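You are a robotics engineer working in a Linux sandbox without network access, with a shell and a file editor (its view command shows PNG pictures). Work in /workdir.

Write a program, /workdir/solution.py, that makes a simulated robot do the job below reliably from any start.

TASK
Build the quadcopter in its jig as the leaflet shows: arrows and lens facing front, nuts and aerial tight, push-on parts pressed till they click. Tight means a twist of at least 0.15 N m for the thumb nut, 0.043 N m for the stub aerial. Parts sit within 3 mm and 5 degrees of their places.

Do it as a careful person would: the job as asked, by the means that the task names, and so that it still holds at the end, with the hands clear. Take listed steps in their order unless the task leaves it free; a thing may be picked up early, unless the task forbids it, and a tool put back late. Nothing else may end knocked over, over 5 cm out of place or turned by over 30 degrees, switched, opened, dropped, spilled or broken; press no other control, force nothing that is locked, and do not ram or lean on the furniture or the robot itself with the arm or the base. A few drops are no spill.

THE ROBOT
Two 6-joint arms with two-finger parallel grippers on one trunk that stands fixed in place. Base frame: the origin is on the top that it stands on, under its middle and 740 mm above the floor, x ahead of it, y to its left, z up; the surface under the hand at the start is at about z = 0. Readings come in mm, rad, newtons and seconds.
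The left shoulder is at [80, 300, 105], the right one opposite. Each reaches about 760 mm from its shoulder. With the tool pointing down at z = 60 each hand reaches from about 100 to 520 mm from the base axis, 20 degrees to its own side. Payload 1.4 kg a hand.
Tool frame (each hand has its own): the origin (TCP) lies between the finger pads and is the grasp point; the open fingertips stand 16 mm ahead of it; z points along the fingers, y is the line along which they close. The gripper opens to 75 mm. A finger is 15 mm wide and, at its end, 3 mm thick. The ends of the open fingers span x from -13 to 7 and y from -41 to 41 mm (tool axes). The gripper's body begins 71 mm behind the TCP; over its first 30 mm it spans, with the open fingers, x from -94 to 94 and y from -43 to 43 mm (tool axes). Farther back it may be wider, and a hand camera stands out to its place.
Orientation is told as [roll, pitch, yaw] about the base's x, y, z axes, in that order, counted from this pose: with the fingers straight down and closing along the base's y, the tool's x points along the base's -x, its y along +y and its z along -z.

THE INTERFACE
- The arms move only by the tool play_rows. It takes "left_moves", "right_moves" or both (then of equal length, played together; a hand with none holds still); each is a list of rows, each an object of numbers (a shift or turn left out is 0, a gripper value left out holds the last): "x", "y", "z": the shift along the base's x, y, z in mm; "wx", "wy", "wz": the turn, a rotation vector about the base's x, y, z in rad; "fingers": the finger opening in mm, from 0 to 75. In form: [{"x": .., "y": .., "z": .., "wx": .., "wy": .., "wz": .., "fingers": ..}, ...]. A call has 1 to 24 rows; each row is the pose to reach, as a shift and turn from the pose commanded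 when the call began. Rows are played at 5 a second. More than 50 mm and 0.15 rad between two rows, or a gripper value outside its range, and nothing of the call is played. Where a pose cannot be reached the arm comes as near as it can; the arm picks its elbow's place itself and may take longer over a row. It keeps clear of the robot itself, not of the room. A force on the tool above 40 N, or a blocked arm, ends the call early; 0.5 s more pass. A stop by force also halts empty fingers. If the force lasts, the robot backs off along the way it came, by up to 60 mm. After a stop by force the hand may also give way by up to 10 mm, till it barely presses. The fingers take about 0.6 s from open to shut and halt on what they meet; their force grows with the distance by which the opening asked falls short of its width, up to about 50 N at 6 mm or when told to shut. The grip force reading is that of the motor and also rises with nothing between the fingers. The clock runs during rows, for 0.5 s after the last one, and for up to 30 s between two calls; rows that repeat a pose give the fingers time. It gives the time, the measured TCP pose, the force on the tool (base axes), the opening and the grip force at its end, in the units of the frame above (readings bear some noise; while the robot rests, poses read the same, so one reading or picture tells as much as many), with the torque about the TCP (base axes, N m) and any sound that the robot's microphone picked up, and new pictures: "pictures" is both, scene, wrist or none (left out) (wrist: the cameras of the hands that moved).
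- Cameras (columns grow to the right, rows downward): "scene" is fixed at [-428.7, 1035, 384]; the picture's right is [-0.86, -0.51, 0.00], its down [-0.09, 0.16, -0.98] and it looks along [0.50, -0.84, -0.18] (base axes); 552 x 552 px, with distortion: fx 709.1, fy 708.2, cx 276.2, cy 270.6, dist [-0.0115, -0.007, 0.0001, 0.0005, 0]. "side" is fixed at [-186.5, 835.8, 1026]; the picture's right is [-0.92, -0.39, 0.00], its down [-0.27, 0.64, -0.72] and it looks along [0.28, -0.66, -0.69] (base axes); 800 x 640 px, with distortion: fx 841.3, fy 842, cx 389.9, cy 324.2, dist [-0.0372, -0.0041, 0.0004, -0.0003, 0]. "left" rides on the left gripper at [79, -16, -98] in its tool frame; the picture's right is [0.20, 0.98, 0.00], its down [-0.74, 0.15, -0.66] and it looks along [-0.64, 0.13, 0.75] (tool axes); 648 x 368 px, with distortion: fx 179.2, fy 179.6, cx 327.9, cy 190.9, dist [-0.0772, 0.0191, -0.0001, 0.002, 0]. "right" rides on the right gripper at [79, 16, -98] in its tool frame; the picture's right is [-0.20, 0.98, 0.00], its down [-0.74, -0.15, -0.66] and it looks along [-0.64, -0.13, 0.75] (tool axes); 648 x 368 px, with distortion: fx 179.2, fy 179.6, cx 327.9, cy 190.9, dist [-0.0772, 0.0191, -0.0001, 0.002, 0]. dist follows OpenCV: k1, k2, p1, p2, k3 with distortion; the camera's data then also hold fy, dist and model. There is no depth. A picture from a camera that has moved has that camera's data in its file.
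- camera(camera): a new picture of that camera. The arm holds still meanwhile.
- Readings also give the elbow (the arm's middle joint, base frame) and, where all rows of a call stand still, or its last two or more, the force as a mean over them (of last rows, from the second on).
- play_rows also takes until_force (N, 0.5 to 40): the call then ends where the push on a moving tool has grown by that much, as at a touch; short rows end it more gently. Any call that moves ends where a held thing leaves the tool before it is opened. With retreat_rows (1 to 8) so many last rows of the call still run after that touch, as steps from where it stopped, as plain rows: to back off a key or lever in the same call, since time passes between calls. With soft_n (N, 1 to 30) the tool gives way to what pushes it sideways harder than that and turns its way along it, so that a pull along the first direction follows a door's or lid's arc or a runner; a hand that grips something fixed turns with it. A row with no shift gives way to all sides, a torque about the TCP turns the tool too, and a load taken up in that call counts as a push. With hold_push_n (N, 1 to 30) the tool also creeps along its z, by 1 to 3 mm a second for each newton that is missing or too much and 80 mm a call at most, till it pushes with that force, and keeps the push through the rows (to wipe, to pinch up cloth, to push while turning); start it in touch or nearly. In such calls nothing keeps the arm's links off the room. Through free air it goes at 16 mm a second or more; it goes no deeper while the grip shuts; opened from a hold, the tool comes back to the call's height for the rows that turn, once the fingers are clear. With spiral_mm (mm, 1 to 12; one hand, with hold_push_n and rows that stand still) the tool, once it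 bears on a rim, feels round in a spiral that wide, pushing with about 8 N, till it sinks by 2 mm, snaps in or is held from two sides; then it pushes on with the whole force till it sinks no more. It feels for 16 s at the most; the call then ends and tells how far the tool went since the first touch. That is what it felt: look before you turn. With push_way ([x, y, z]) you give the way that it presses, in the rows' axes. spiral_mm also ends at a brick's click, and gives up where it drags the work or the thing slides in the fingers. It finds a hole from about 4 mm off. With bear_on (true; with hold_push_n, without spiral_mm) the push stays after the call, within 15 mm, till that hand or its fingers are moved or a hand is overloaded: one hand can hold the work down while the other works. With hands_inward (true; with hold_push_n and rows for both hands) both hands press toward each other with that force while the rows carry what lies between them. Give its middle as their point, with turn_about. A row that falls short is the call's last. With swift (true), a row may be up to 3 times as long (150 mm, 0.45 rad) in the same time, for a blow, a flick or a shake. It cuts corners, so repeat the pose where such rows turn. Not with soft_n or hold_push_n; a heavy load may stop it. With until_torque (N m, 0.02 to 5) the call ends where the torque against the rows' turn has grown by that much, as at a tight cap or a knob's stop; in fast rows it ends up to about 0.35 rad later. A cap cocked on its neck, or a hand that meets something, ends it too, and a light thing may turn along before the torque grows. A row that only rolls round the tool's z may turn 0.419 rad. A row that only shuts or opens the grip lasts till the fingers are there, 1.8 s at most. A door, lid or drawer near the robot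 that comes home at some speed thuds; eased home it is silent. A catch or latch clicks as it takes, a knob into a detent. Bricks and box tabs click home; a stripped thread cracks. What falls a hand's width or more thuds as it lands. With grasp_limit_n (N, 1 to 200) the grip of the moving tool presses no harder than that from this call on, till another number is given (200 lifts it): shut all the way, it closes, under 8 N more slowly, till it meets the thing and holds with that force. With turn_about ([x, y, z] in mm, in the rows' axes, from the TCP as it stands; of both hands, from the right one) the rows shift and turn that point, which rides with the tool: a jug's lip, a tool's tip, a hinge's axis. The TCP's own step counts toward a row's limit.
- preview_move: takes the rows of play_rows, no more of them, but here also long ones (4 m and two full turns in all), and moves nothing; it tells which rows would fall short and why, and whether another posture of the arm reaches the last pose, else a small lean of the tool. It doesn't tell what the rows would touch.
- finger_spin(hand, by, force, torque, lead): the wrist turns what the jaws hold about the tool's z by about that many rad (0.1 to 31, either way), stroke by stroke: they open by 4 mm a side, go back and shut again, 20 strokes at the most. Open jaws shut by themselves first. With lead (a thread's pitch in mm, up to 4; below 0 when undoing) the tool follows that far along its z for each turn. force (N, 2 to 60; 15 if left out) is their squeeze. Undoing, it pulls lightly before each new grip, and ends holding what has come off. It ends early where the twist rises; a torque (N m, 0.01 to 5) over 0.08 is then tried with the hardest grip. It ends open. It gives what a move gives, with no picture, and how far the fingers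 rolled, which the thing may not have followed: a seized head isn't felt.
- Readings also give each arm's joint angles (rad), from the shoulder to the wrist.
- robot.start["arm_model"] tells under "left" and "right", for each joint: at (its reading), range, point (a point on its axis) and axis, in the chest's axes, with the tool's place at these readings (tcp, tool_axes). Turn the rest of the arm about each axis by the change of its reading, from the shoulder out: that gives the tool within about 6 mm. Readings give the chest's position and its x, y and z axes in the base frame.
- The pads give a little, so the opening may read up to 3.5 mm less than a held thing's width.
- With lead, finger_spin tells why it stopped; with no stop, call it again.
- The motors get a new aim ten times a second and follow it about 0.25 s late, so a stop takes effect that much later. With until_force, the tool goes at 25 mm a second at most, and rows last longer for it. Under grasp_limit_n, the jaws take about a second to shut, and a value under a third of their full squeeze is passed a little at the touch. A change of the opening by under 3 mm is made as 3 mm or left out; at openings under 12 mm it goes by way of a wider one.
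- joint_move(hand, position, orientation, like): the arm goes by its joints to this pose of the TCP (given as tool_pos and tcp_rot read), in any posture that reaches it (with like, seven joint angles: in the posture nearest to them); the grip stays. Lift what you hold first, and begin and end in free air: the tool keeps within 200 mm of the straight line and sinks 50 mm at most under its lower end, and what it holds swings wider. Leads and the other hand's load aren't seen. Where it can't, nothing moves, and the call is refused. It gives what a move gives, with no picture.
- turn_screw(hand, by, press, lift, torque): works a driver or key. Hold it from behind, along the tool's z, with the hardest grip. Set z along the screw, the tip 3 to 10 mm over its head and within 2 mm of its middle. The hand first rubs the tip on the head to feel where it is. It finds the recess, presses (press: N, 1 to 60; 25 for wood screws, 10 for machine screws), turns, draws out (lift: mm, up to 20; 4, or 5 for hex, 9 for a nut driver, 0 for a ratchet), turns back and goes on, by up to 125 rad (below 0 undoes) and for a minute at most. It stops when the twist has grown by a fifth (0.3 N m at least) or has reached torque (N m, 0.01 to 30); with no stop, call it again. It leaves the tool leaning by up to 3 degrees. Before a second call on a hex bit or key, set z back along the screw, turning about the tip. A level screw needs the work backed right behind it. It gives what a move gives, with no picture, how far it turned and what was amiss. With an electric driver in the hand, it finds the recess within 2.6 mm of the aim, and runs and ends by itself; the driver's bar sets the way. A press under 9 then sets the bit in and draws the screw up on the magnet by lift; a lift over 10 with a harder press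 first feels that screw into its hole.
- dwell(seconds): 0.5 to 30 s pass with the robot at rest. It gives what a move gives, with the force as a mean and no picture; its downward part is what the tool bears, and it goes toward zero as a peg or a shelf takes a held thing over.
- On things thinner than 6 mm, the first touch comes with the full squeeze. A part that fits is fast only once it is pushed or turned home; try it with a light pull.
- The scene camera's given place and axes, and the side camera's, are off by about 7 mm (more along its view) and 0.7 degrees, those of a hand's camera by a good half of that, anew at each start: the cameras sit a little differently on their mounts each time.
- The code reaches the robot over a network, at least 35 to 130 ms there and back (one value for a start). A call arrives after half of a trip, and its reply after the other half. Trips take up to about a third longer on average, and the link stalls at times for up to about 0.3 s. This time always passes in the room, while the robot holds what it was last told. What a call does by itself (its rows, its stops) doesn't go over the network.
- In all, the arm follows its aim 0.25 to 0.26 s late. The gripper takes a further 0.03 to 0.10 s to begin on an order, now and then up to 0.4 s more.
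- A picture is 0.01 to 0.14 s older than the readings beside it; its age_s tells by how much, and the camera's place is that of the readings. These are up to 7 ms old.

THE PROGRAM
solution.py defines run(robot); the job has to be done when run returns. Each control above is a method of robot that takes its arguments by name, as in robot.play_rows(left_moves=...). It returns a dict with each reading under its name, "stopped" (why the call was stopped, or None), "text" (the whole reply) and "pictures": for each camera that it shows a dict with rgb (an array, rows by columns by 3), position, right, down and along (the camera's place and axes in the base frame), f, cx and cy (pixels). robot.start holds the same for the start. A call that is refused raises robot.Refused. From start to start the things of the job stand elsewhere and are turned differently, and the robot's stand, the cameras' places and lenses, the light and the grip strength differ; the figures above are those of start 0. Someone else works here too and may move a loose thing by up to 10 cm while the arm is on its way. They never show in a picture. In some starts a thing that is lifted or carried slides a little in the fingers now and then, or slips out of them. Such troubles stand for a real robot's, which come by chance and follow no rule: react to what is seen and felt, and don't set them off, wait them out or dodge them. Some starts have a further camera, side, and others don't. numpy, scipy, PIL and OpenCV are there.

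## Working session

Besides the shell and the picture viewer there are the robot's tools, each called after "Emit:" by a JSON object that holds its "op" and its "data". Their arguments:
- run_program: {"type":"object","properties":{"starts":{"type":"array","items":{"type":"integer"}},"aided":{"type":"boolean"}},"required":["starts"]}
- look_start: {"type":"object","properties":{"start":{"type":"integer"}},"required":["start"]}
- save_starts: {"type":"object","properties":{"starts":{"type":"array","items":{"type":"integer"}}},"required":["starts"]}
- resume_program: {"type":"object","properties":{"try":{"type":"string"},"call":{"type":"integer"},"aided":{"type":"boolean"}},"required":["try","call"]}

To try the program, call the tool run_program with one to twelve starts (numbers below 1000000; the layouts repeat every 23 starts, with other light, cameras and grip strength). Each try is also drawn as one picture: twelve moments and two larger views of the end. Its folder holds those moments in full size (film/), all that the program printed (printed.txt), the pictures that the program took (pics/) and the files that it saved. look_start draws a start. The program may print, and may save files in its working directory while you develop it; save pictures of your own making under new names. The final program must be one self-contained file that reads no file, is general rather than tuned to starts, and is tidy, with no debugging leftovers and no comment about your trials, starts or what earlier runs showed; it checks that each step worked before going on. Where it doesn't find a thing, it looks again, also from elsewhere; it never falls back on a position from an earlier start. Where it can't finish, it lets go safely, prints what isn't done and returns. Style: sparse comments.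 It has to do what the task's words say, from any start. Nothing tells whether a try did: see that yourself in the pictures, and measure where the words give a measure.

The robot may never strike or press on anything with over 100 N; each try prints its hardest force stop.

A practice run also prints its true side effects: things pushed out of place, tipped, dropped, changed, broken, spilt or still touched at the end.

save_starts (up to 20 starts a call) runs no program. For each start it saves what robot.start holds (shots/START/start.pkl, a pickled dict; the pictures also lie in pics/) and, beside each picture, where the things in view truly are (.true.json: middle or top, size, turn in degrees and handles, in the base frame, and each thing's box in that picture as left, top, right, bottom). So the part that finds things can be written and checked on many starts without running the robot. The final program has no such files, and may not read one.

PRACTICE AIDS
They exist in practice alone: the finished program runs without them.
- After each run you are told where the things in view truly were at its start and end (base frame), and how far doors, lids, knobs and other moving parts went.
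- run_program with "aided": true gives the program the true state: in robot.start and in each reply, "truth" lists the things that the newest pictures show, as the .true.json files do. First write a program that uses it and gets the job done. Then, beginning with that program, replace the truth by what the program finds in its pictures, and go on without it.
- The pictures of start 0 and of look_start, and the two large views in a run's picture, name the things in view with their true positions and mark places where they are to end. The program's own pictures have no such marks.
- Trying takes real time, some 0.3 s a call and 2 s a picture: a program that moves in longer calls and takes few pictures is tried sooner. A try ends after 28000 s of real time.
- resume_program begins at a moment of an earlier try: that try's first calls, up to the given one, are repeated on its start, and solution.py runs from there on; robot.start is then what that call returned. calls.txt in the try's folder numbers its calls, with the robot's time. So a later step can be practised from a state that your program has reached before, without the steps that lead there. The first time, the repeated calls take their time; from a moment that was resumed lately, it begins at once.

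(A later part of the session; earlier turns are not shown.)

View /workdir/pics/a.png

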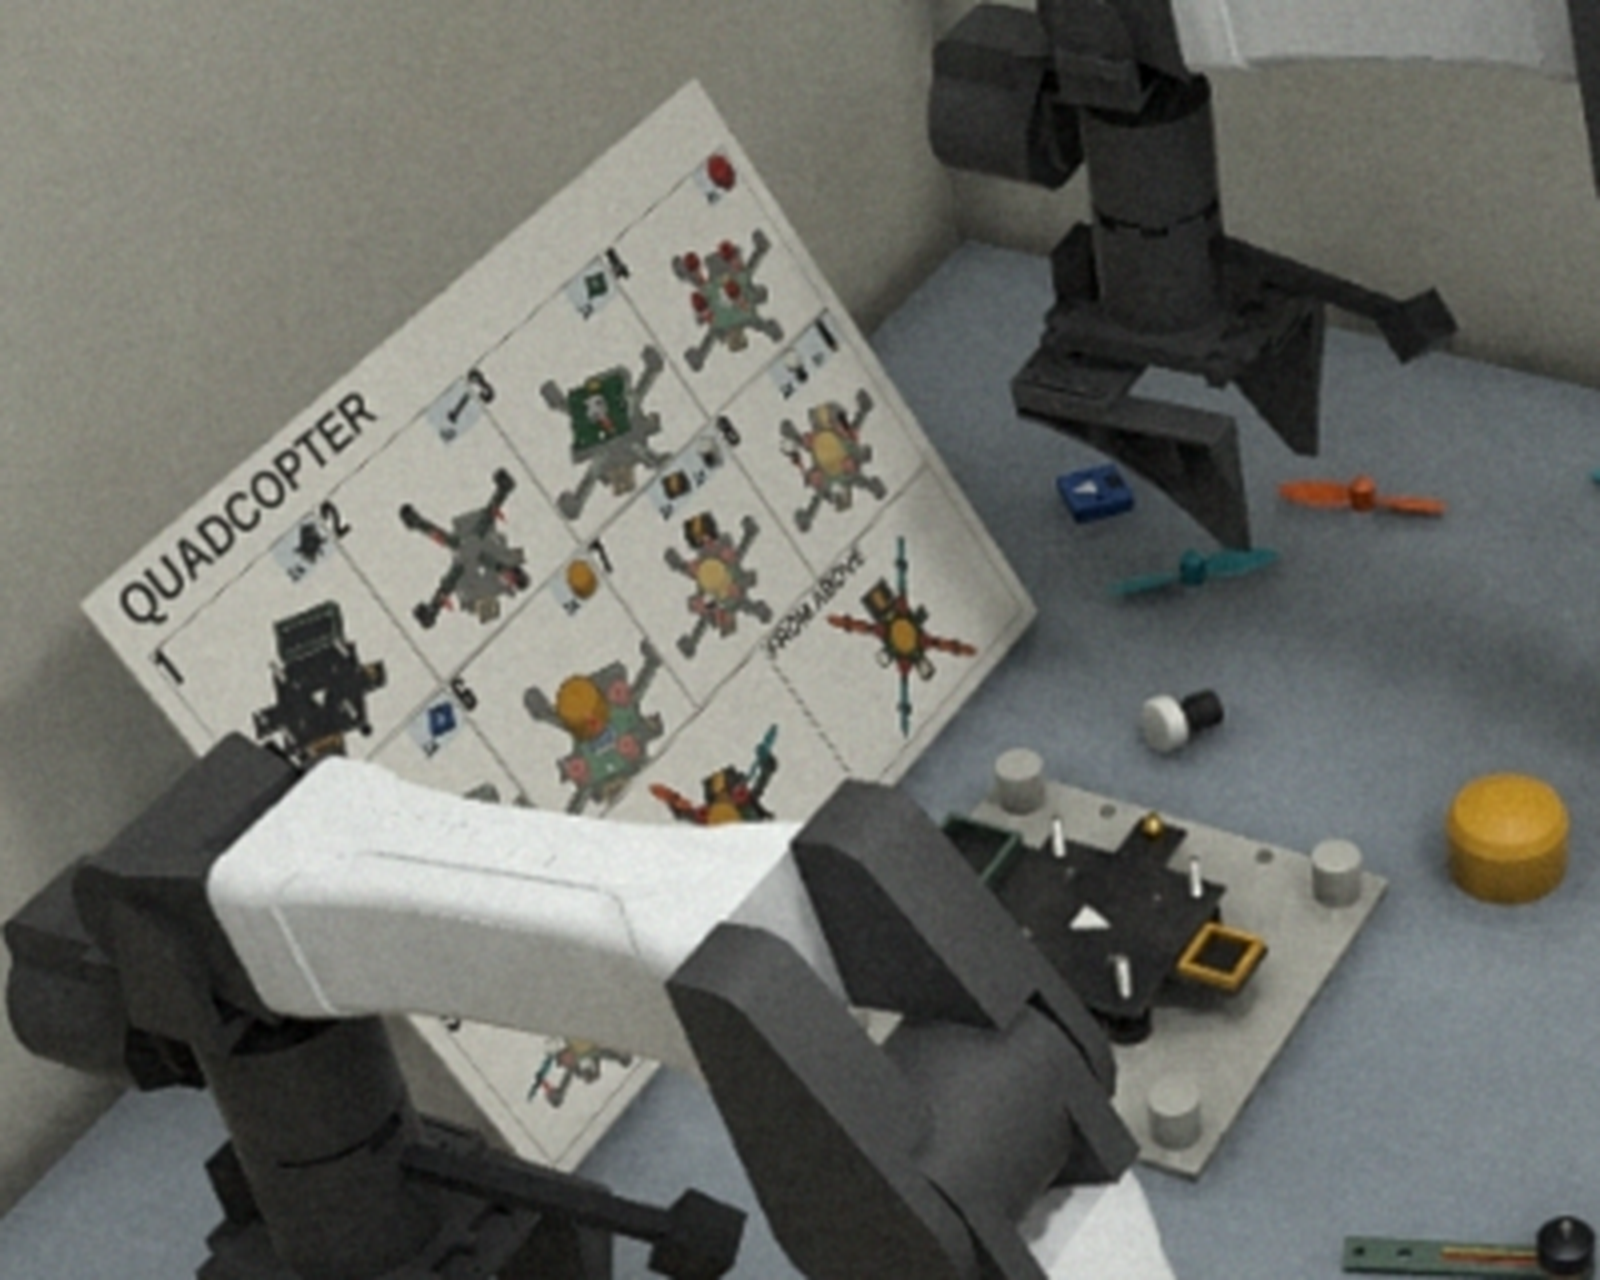

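```bash
cd /workdir; python3 -c "
from PIL import Image
W=Image.new('RGB',(1600,1280))
for i,s in enumerate([1,2,3,4]):
    W.paste(Image.open(f'shots/{s}/pics/000_side.png'),((i%2)*800,(i//2)*640))
W.save('pics/a.png')
W=Image.new('RGB',(1600,1280))
for i,s in enumerate([5,9,17,23]):
    W.paste(Image.open(f'shots/{s}/pics/000_side.png'),((i%2)*800,(i//2)*640))
W.save('pics/b.png')
"; for s in 0 1 2 3 4 5 23; do cat shots/$s/pics/000_side.json; echo; cat shots/$s/pics/000_scene.json; echo;  cat shots/$s/pics/000_left.json; echo; done
```

```text
{"position": [-186.5, 835.8, 1026.0], "right": [-0.9198, -0.3923, 0.0], "down": [-0.2721, 0.638, -0.7203], "along": [0.2826, -0.6626, -0.6936], "f": 841.3, "cx": 389.9, "cy": 324.2, "fy": 842.0, "dist": [-0.0372, -0.0041, 0.0004, -0.0003, 0], "model": "radial", "age_s": 0.123}
{"position": [-428.7, 1035.0, 384.0], "right": [-0.8591, -0.5119, 0.0], "down": [-0.0932, 0.1564, -0.9833], "along": [0.5033, -0.8447, -0.1821], "f": 709.1, "cx": 276.2, "cy": 270.6, "fy": 708.2, "dist": [-0.0115, -0.007, 0.0001, 0.0005, 0], "model": "radial", "age_s": 0.104}
{"position": [321.5, 280.3, 209.4], "right": [-0.205, 0.9788, -0.0013], "down": [0.748, 0.1575, 0.6447], "along": [0.6312, 0.1312, -0.7645], "f": 179.2, "cx": 327.9, "cy": 190.9, "fy": 179.6, "dist": [-0.0772, 0.0191, -0.0001, 0.002, 0], "model": "radial", "age_s": 0.095}
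{"position": [-70.2, 511.6, 918.5], "right": [-0.7056, -0.7086, 0.0], "down": [-0.6076, 0.6051, -0.5145], "along": [0.3646, -0.3631, -0.8575], "f": 681.7, "cx": 389.9, "cy": 324.2, "fy": 682.2, "dist": [-0.0372, -0.0041, 0.0004, -0.0003, 0], "model": "radial", "age_s": 0.062}
{"position": [-653.4, 1419.9, 426.9], "right": [-0.8002, -0.5998, 0.0], "down": [-0.1148, 0.1532, -0.9815], "along": [0.5887, -0.7854, -0.1915], "f": 738.2, "cx": 276.2, "cy": 270.6, "fy": 737.2, "dist": [-0.0115, -0.007, 0.0001, 0.0005, 0], "model": "radial", "age_s": 0.071}
{"position": [321.8, 280.2, 206.0], "right": [-0.2044, 0.9789, -0.0031], "down": [0.7481, 0.1583, 0.6444], "along": [0.6312, 0.1294, -0.7647], "f": 179.2, "cx": 327.9, "cy": 190.9, "fy": 179.6, "dist": [-0.0772, 0.0191, -0.0001, 0.002, 0], "model": "radial", "age_s": 0.031}
{"position": [561.9, 945.8, 1096.4], "right": [-0.9511, 0.309, 0.0], "down": [0.2378, 0.7319, -0.6386], "along": [-0.1973, -0.6074, -0.7695], "f": 841.3, "cx": 389.9, "cy": 324.2, "fy": 842.0, "dist": [-0.0372, -0.0041, 0.0004, -0.0003, 0], "model": "radial", "age_s": 0.097}
{"position": [-75.7, 7.9, 638.4], "right": [0.0932, -0.9956, 0.0], "down": [-0.7351, -0.0688, -0.6745], "along": [0.6715, 0.0629, -0.7383], "f": 252.3, "cx": 276.2, "cy": 270.6, "fy": 252.0, "dist": [-0.0115, -0.007, 0.0001, 0.0005, 0], "model": "radial", "age_s": 0.035}
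{"position": [110.6, 511.7, 214.1], "right": [-0.2032, 0.9791, 0.0065], "down": [0.7394, 0.1491, 0.6567], "along": [0.642, 0.1383, -0.7541], "f": 179.2, "cx": 327.9, "cy": 190.9, "fy": 179.6, "dist": [-0.0772, 0.0191, -0.0001, 0.002, 0], "model": "radial", "age_s": 0.025}
{"position": [-320.8, 776.4, 1245.5], "right": [-0.7967, -0.6044, 0.0], "down": [-0.4842, 0.6383, -0.5985], "along": [0.3617, -0.4768, -0.8011], "f": 841.3, "cx": 389.9, "cy": 324.2, "fy": 842.0, "dist": [-0.0372, -0.0041, 0.0004, -0.0003, 0], "model": "radial", "age_s": 0.019}
{"position": [-757.1, 1024.2, 442.9], "right": [-0.6779, -0.7351, 0.0], "down": [-0.1544, 0.1424, -0.9777], "along": [0.7187, -0.6628, -0.2101], "f": 731.7, "cx": 276.2, "cy": 270.6, "fy": 730.8, "dist": [-0.0115, -0.007, 0.0001, 0.0005, 0], "model": "radial", "age_s": 0.034}
{"position": [321.6, 280.3, 206.5], "right": [-0.2049, 0.9788, -0.0005], "down": [0.7484, 0.1571, 0.6443], "along": [0.6307, 0.1316, -0.7648], "f": 179.2, "cx": 327.9, "cy": 190.9, "fy": 179.6, "dist": [-0.0772, 0.0191, -0.0001, 0.002, 0], "model": "radial", "age_s": 0.016}
{"position": [10.9, 533.4, 984.2], "right": [-0.8258, -0.5639, 0.0], "down": [-0.4958, 0.7261, -0.4764], "along": [0.2686, -0.3934, -0.8792], "f": 627.4, "cx": 389.9, "cy": 324.2, "fy": 627.9, "dist": [-0.0372, -0.0041, 0.0004, -0.0003, 0], "model": "radial", "age_s": 0.042}
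{"position": [-411.8, 1045.5, 687.1], "right": [-0.7848, -0.6197, 0.0], "down": [-0.2737, 0.3466, -0.8972], "along": [0.556, -0.7042, -0.4416], "f": 658.0, "cx": 276.2, "cy": 270.6, "fy": 657.2, "dist": [-0.0115, -0.007, 0.0001, 0.0005, 0], "model": "radial", "age_s": 0.024}
{"position": [320.5, 281.5, 212.2], "right": [-0.2017, 0.9794, -0.0021], "down": [0.754, 0.1566, 0.6379], "along": [0.6251, 0.1271, -0.7701], "f": 179.2, "cx": 327.9, "cy": 190.9, "fy": 179.6, "dist": [-0.0772, 0.0191, -0.0001, 0.002, 0], "model": "radial", "age_s": 0.018}
{"position": [-418.2, 1636.0, 1416.1], "right": [-0.9065, -0.4221, 0.0], "down": [-0.2519, 0.5409, -0.8025], "along": [0.3388, -0.7275, -0.5966], "f": 841.3, "cx": 389.9, "cy": 324.2, "fy": 842.0, "dist": [-0.0372, -0.0041, 0.0004, -0.0003, 0], "model": "radial", "age_s": 0.09}
{"position": [-106.5, 726.8, 568.6], "right": [-0.8447, -0.5352, 0.0], "down": [-0.2695, 0.4254, -0.864], "along": [0.4624, -0.7298, -0.5035], "f": 541.3, "cx": 276.2, "cy": 270.6, "fy": 540.6, "dist": [-0.0115, -0.007, 0.0001, 0.0005, 0], "model": "radial", "age_s": 0.059}
{"position": [321.5, 280.6, 203.8], "right": [-0.2043, 0.9789, -0.0072], "down": [0.7457, 0.1604, 0.6466], "along": [0.6342, 0.1267, -0.7627], "f": 179.2, "cx": 327.9, "cy": 190.9, "fy": 179.6, "dist": [-0.0772, 0.0191, -0.0001, 0.002, 0], "model": "radial", "age_s": 0.025}
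{"position": [-521.5, 975.7, 1306.6], "right": [-0.8135, -0.5816, 0.0], "down": [-0.3968, 0.5549, -0.7312], "along": [0.4253, -0.5948, -0.6822], "f": 841.3, "cx": 389.9, "cy": 324.2, "fy": 842.0, "dist": [-0.0372, -0.0041, 0.0004, -0.0003, 0], "model": "radial", "age_s": 0.105}
{"position": [-387.7, 974.7, 660.1], "right": [-0.8637, -0.504, 0.0], "down": [-0.2034, 0.3485, -0.915], "along": [0.4611, -0.7903, -0.4035], "f": 717.8, "cx": 276.2, "cy": 270.6, "fy": 716.9, "dist": [-0.0115, -0.007, 0.0001, 0.0005, 0], "model": "radial", "age_s": 0.121}
{"position": [321.9, 281.2, 211.7], "right": [-0.2042, 0.979, -0.0005], "down": [0.7478, 0.1563, 0.6453], "along": [0.6317, 0.1315, -0.764], "f": 179.2, "cx": 327.9, "cy": 190.9, "fy": 179.6, "dist": [-0.0772, 0.0191, -0.0001, 0.002, 0], "model": "radial", "age_s": 0.11}
```

View /workdir/pics/a.png

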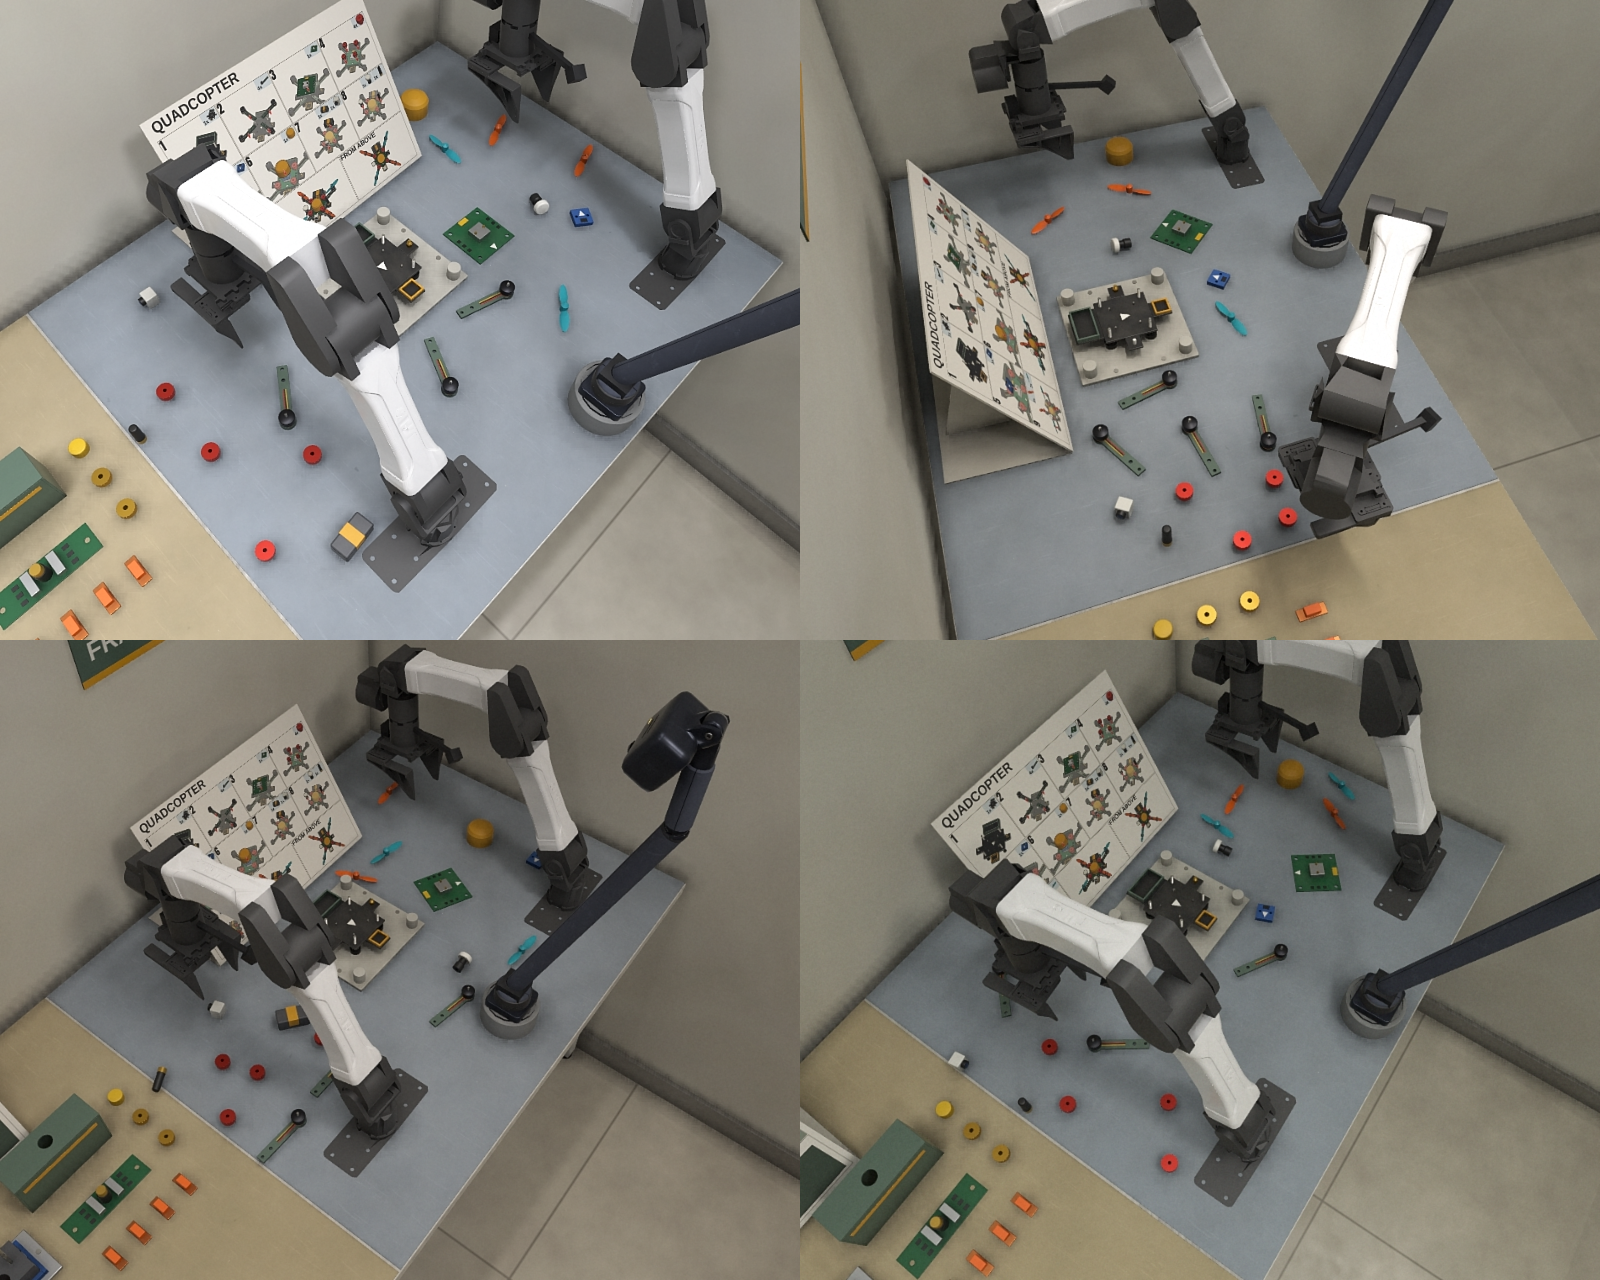

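View /workdir/pics/b.png

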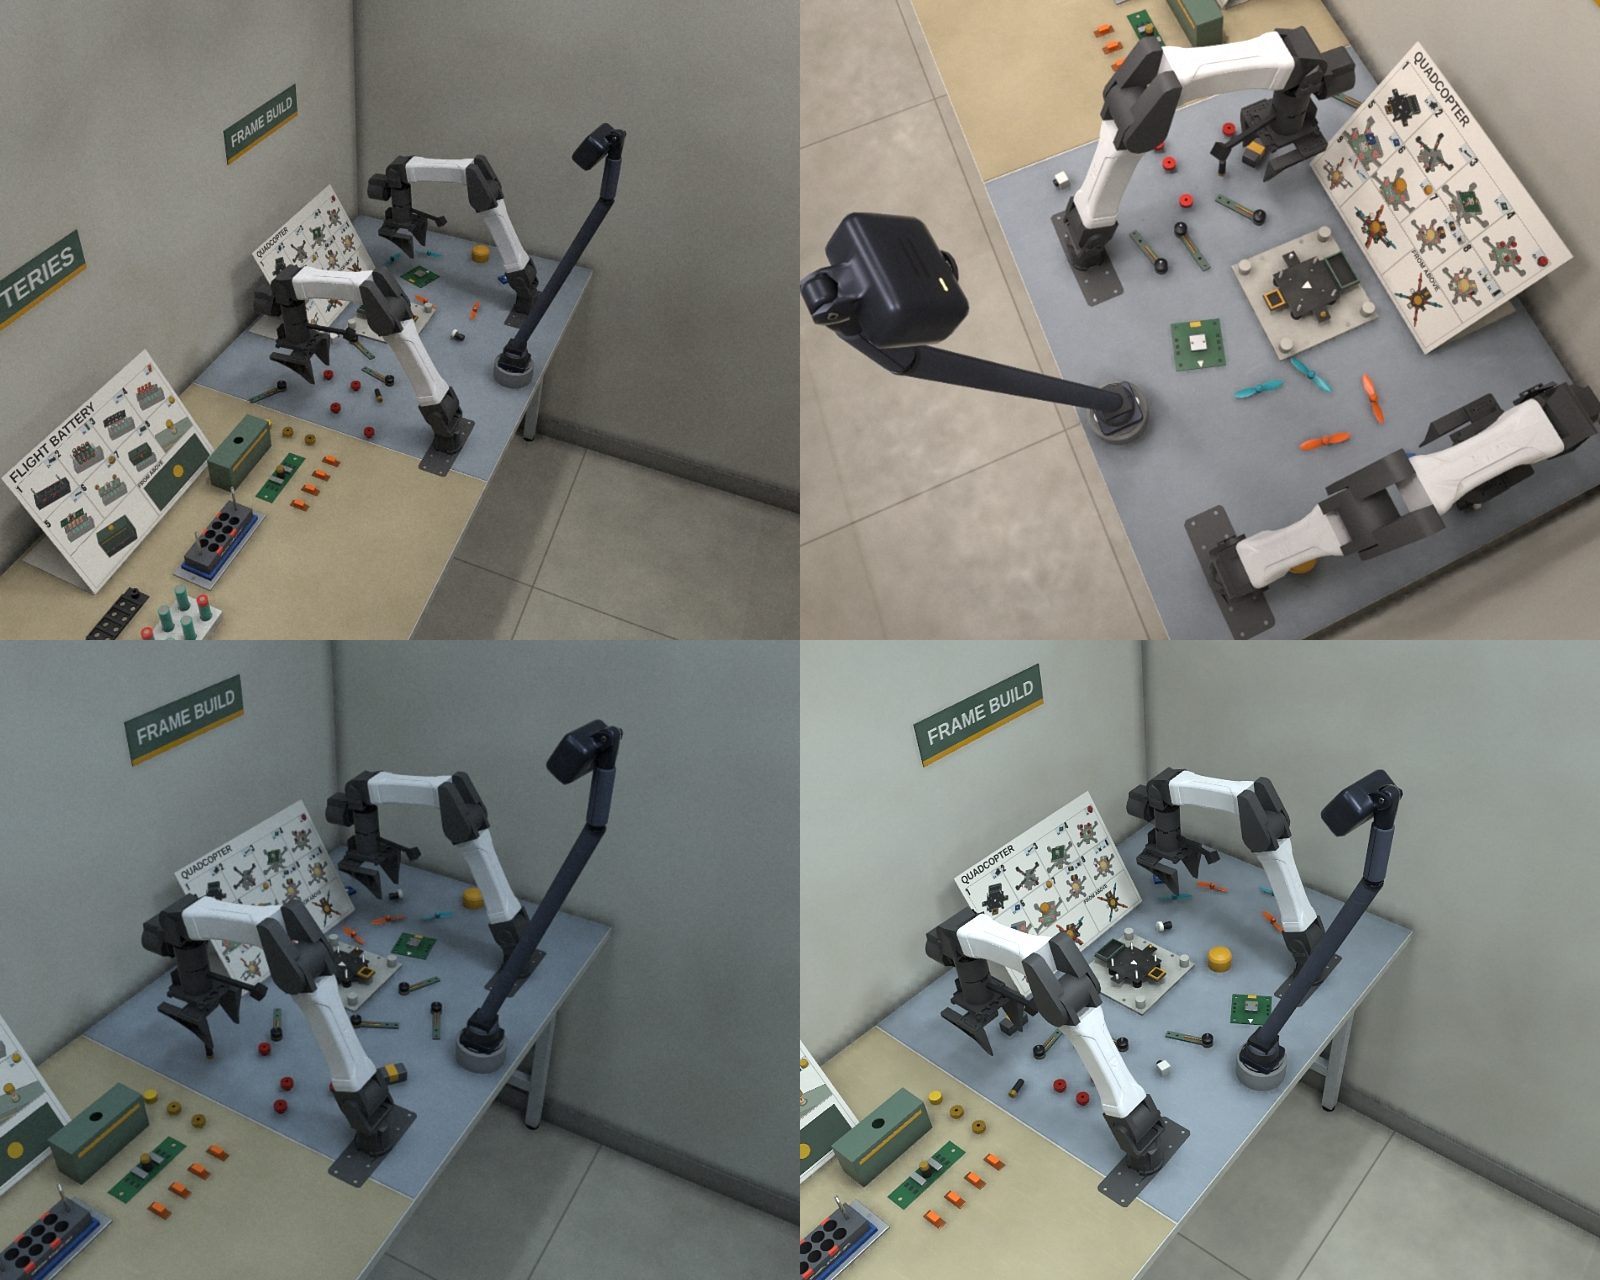

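```bash
mkdir -p /workdir/dev; cd /workdir; cat > dev/base.py <<'EOF'
import numpy as np, cv2, json, pickle
from scipy.spatial.transform import Rotation as Rot
DOWN=np.diag([-1.,1.,-1.])
def rpy2R(r): return Rot.from_euler('xyz',r).as_matrix()@DOWN
def R2rpy(R): return Rot.from_matrix(R@DOWN.T).as_euler('xyz')
def rv(v): return Rot.from_rotvec(v).as_matrix()
def logR(R): return Rot.from_matrix(R).as_rotvec()
def Rz(a): return rv([0,0,a])
def Ry(a): return rv([0,a,0])
def Rx(a): return rv([a,0,0])
class Hand:
    def __init__(s,robot,name):
        s.r=robot; s.n=name; s.last=robot.start
        s.p=np.array(robot.start[name+'_tool_pos']); s.R=rpy2R(robot.start[name+'_tcp_rot'])
    def read(s):
        return np.array(s.last[s.n+'_tool_pos']),rpy2R(s.last[s.n+'_tcp_rot'])
    def go(s,p=None,R=None,f=None,step=40,astep=0.14,hold=0,**kw):
        p=s.p if p is None else np.array(p,float); R=s.R if R is None else R
        d=p-s.p; w=logR(R@s.R.T)
        n=max(1,int(np.ceil(max(np.linalg.norm(d)/step,np.linalg.norm(w)/astep))))
        k=0
        while k<n:
            m=min(n-k,24-hold)
            rows=[]
            for i in list(range(1,m+1))+[m]*hold:
                a=d*i/n; b=w*i/n
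                row=dict(x=a[0],y=a[1],z=a[2],wx=b[0],wy=b[1],wz=b[2])
                if f is not None: row['fingers']=f
                rows.append({k_:float(v) for k_,v in row.items()})
            k+=m
            kk=dict(kw)
            if k<n: kk.pop('pictures',None)
            s.last=s.r.play_rows(**{s.n+'_moves':rows},**kk)
            s.p=s.p+d*m/n; s.R=rv(w*m/n)@s.R
            if s.last['stopped']: print('STOP',s.last['stopped']); break
        return s.last
EOF
cat > dev/e1.py <<'EOF'
def run(robot):
    print(robot.start.keys())
    print(json.dumps(robot.start['truth']))
    L=Hand(robot,'left'); Rr=Hand(robot,'right')
    r=L.go([300,200,220],DOWN,pictures='wrist'); print(r['text']); print(r.keys())
    # look at leaflet
    for p,pitch in [([380,60,200],-0.1),([400,-30,200],-0.1),([400,-130,200],-0.1),([400,-30,130],-0.1),([330,-30,130],0.45),([250,-30,130],0.45)]:
        r=L.go(p,Rz(-0.3)@Ry(pitch)@DOWN,pictures='wrist'); print(p,r['text']); print(json.dumps(r['truth']))
EOF
cat dev/base.py dev/e1.py > solution.py
```

```text
(no output)
```

Emit:
{"op": "run_program", "data": {"starts": [0], "aided": true}}

```text
start 0: the program ran to its end; ended at 9 s after 7 calls; force stops 0; side effects: none; picture: runs/003_start0/film.png
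truly, at the start (base frame, mm): motor arm middle [304.0, 113.0, 14.0], turned -177.0 degrees; motor arm middle [166.0, 13.0, 14.0], turned -161.0 degrees; motor arm middle [453.0, 48.0, 14.0], turned 169.0 degrees; motor arm middle [396.0, 188.0, 14.0], turned 98.0 degrees; power board middle [108.0, -134.0, 10.0], turned -150.0 degrees; small battery middle [489.0, 198.0, 13.0], turned 88.0 degrees; thumb nut middle [342.0, 157.0, 10.0], turned -91.0 degrees; thumb nut middle [250.0, 210.0, 10.0], turned -90.0 degrees; thumb nut middle [295.0, 269.0, 10.0], turned -129.0 degrees; thumb nut middle [238.0, 267.0, 10.0], turned -121.0 degrees; flight controller middle [548.0, -389.0, 5.0], turned 136.0 degrees; dome cover middle [246.0, -215.0, 20.0], turned -71.0 degrees; nose camera middle [160.0, 114.0, 12.0], turned 71.0 degrees; stub aerial middle [364.0, 319.0, 7.0], turned -75.0 degrees; positioning puck middle [421.0, -238.0, 12.0], turned -117.0 degrees; teal propeller middle [472.0, -350.0, 9.0], turned -137.0 degrees
truly, at the end (base frame, mm): motor arm middle [304.0, 113.0, 14.0], turned -177.0 degrees; motor arm middle [166.0, 13.0, 14.0], turned -161.0 degrees; motor arm middle [453.0, 48.0, 14.0], turned 169.0 degrees; motor arm middle [396.0, 188.0, 14.0], turned 98.0 degrees; power board middle [108.0, -134.0, 10.0], turned -150.0 degrees; small battery middle [489.0, 198.0, 13.0], turned 88.0 degrees; thumb nut middle [342.0, 157.0, 10.0], turned -91.0 degrees; thumb nut middle [250.0, 210.0, 10.0], turned -90.0 degrees; thumb nut middle [295.0, 269.0, 10.0], turned -129.0 degrees; thumb nut middle [238.0, 267.0, 10.0], turned -121.0 degrees; flight controller middle [548.0, -389.0, 5.0], turned 136.0 degrees; dome cover middle [246.0, -215.0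, 20.0], turned -71.0 degrees; nose camera middle [160.0, 114.0, 12.0], turned 71.0 degrees; stub aerial middle [364.0, 319.0, 7.0], turned -75.0 degrees; positioning puck middle [421.0, -238.0, 12.0], turned -117.0 degrees; teal propeller middle [472.0, -350.0, 9.0], turned -137.0 degrees
p: 74.9
right_finger_force: 0.1
right_joint angles: [0.007, 0.464, 0.0, 1.278, 1.428, 1.567, 0.009]
right_elbow: [198.1, -299.0, 340.9]
left joints allow a turn about the tool's z of: [2.269, -1.92]
chest position: [-0.0, 0.0, 105.0]
chest axes: [[1.0, 0.0, 0.0], [0.0, 1.0, 0.0], [0.0, 0.0, 1.0]]
[{"name": "motor arm", "centre": [304.0, 113.0, 14.0], "size": [102.0, 25.0, 28.0], "yaw": -177.0, "tilt": 0, "foot_top_z": [0.0, 28.0]}, {"name": "motor arm", "centre": [166.0, 13.0, 14.0], "size": [102.0, 25.0, 28.0], "yaw": -161.0, "tilt": 0, "foot_top_z": [0.0, 28.0]}, {"name": "motor arm", "centre": [453.0, 48.0, 14.0], "size": [102.0, 25.0, 28.0], "yaw": 169.0, "tilt": 0, "foot_top_z": [0.0, 28.0]}, {"name": "motor arm", "centre": [396.0, 188.0, 14.0], "size": [102.0, 25.0, 28.0], "yaw": 98.0, "tilt": 0, "foot_top_z": [0.0, 28.0]}, {"name": "power board", "centre": [108.0, -134.0, 10.0], "size": [86.0, 86.0, 19.0], "yaw": -150.0, "tilt": 0, "foot_top_z": [0.0, 19.0]}, {"name": "small battery", "centre": [489.0, 198.0, 13.0], "size": [56.0, 29.0, 26.0], "yaw": 88.0, "tilt": 0, "foot_top_z": [0.0, 26.0]}, {"name": "thumb nut", "centre": [342.0, 157.0, 10.0], "size": [25.0, 25.0, 19.0], "yaw": -91.0, "tilt": 0, "foot_top_z": [0.0, 19.0]}, {"name": "thumb nut", "centre": [250.0, 210.0, 10.0], "size": [25.0, 25.0, 19.0], "yaw": -90.0, "tilt": 0, "foot_top_z": [0.0, 19.0]}, {"name": "thumb nut", "centre": [295.0, 269.0, 10.0], "size": [25.0, 25.0, 19.0], "yaw": -129.0, "tilt": 0, "foot_top_z":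 [0.0, 19.0]}, {"name": "thumb nut", "centre": [238.0, 267.0, 10.0], "size": [25.0, 25.0, 19.0], "yaw": -121.0, "tilt": 0, "foot_top_z": [0.0, 19.0]}, {"name": "flight controller", "centre": [548.0, -389.0, 5.0], "size": [32.0, 32.0, 9.0], "yaw": 136.0, "tilt": 0, "foot_top_z": [0.0, 9.0]}, {"name": "dome cover", "centre": [246.0, -215.0, 20.0], "size": [55.0, 55.0, 40.0], "yaw": -71.0, "tilt": 0, "foot_top_z": [0.0, 40.0]}, {"name": "nose camera", "centre": [160.0, 114.0, 12.0], "size": [22.0, 27.0, 24.0], "yaw": 71.0, "tilt": 0, "foot_top_z": [0.0, 24.0]}, {"name": "stub aerial", "centre": [364.0, 319.0, 7.0], "size": [15.0, 15.0, 42.0], "yaw": -75.0, "tilt": 92, "foot_top_z": [-1.0, 15.0]}, {"name": "positioning puck", "centre": [421.0, -238.0, 12.0], "size": [26.0, 26.0, 34.0], "yaw": -117.0, "tilt": 81, "foot_top_z": [-4.0, 27.0]}, {"name": "teal propeller", "centre": [472.0, -350.0, 9.0], "size": [88.0, 15.0, 17.0], "yaw": -137.0, "tilt": 0, "foot_top_z": [0.0, 17.0]}]
```

```bash
cd /workdir; ls runs/003_start0 runs/003_start0/pics runs/003_start0/film; cat runs/003_start0/calls.txt; sed -n 3,30p runs/003_start0/printed.txt | cut -c1-400; python3 -c "
from PIL import Image
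import glob
fs=sorted(glob.glob('runs/003_start0/pics/*left.png'))[1:]
W=Image.new('RGB',(1296,368*4))
for i,f in enumerate(fs[:8]): W.paste(Image.open(f),((i%2)*648,(i//2)*368))
W.save('pics/a.png')"
```

```text
runs/003_start0:
calls.txt
film
film.png
pics
printed.txt
solution.py

runs/003_start0/film:
00_0s.png
01_0s.png
02_0s.png
03_6s.png
04_6s.png
05_6s.png
06_6s.png
07_6s.png
08_6s.png
09_9s.png
10_9s.png
11_9s.png

runs/003_start0/pics:
000_left.json
000_left.png
000_right.json
000_right.png
000_scene.json
000_scene.png
000_side.json
000_side.png
001_left.json
001_left.png
002_left.json
002_left.png
003_left.json
003_left.png
004_left.json
004_left.png
005_left.json
005_left.png
007_left.json
007_left.png
008_left.json
008_left.png
1 1.2 s play_rows
2 2.9 s play_rows
3 3.7 s play_rows
4 4.5 s play_rows
5 6.0 s play_rows
6 7.4 s play_rows
7 8.5 s play_rows
time_s: 1.2
left_tool_pos: [346.9, 241.9, 168.7]
left_tcp_rot: [-0.004, -0.003, 0.0]
left_force: [2.8, -1.0, 1.0]
left_torque: [0.0, 0.01, -0.01]
left_finger_gap: 74.9
left_finger_force: 0.0
left_joint angles: [0.173, 0.26, 0.0, 1.356, 1.522, 1.567, 0.173]
left_elbow: [146.0, 285.1, 360.1]
left hand out of reach, approached as far as the arm can: row 3 (row 3: joint 4 at its end (1 is at the shoulder); short by 8.0 mm and 0.0 rad)
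right_tool_pos: [398.8, -297.0, 119.2]
right_tcp_rot: [0.003, 0.03, -0.001]
right_force: [0.6, 0.0, 0.6]
right_torque: [0.03, -0.01, 0.0]
right_finger_gap: 74.9
right_finger_force: 0.0
right_joint angles: [0.005, 0.466, 0.0, 1.278, 1.428, 1.567, 0.009]
right_elbow: [198.1, -299.0, 340.9]
left joints allow a turn about the tool's z of: [2.269, -1.92]
chest position: [-0.0, 0.0, 105.0]
chest axes: [[1.0, 0.0, 0.0], [0.0, 1.0, 0.0], [0.0, 0.0, 1.0]]
dict_keys(['stopped', 'text', 'time_s', 'left_tool_pos', 'left_tcp_rot', 'left_force', 'left_torque', 'left_finger_gap', 'left_finger_force', 'left_joint angles', 'left_elbow', 'left hand out of reach, approached as far as the arm can', 'right_tool_pos', 'right_tcp_rot', 'right_force', 'right_torque', 'right_finger_gap', 'right_finger_force', 'right_joint angles', 'right_elbow', "left joints allow
[380, 60, 200] time_s: 2.9
left_tool_pos: [414.2, 127.9, 153.1]
left_tcp_rot: [-0.021, -0.12, -0.234]
left_force: [-0.6, 0.4, -0.7]
left_torque: [0.01, -0.06, 0.0]
left_finger_gap: 74.9
```

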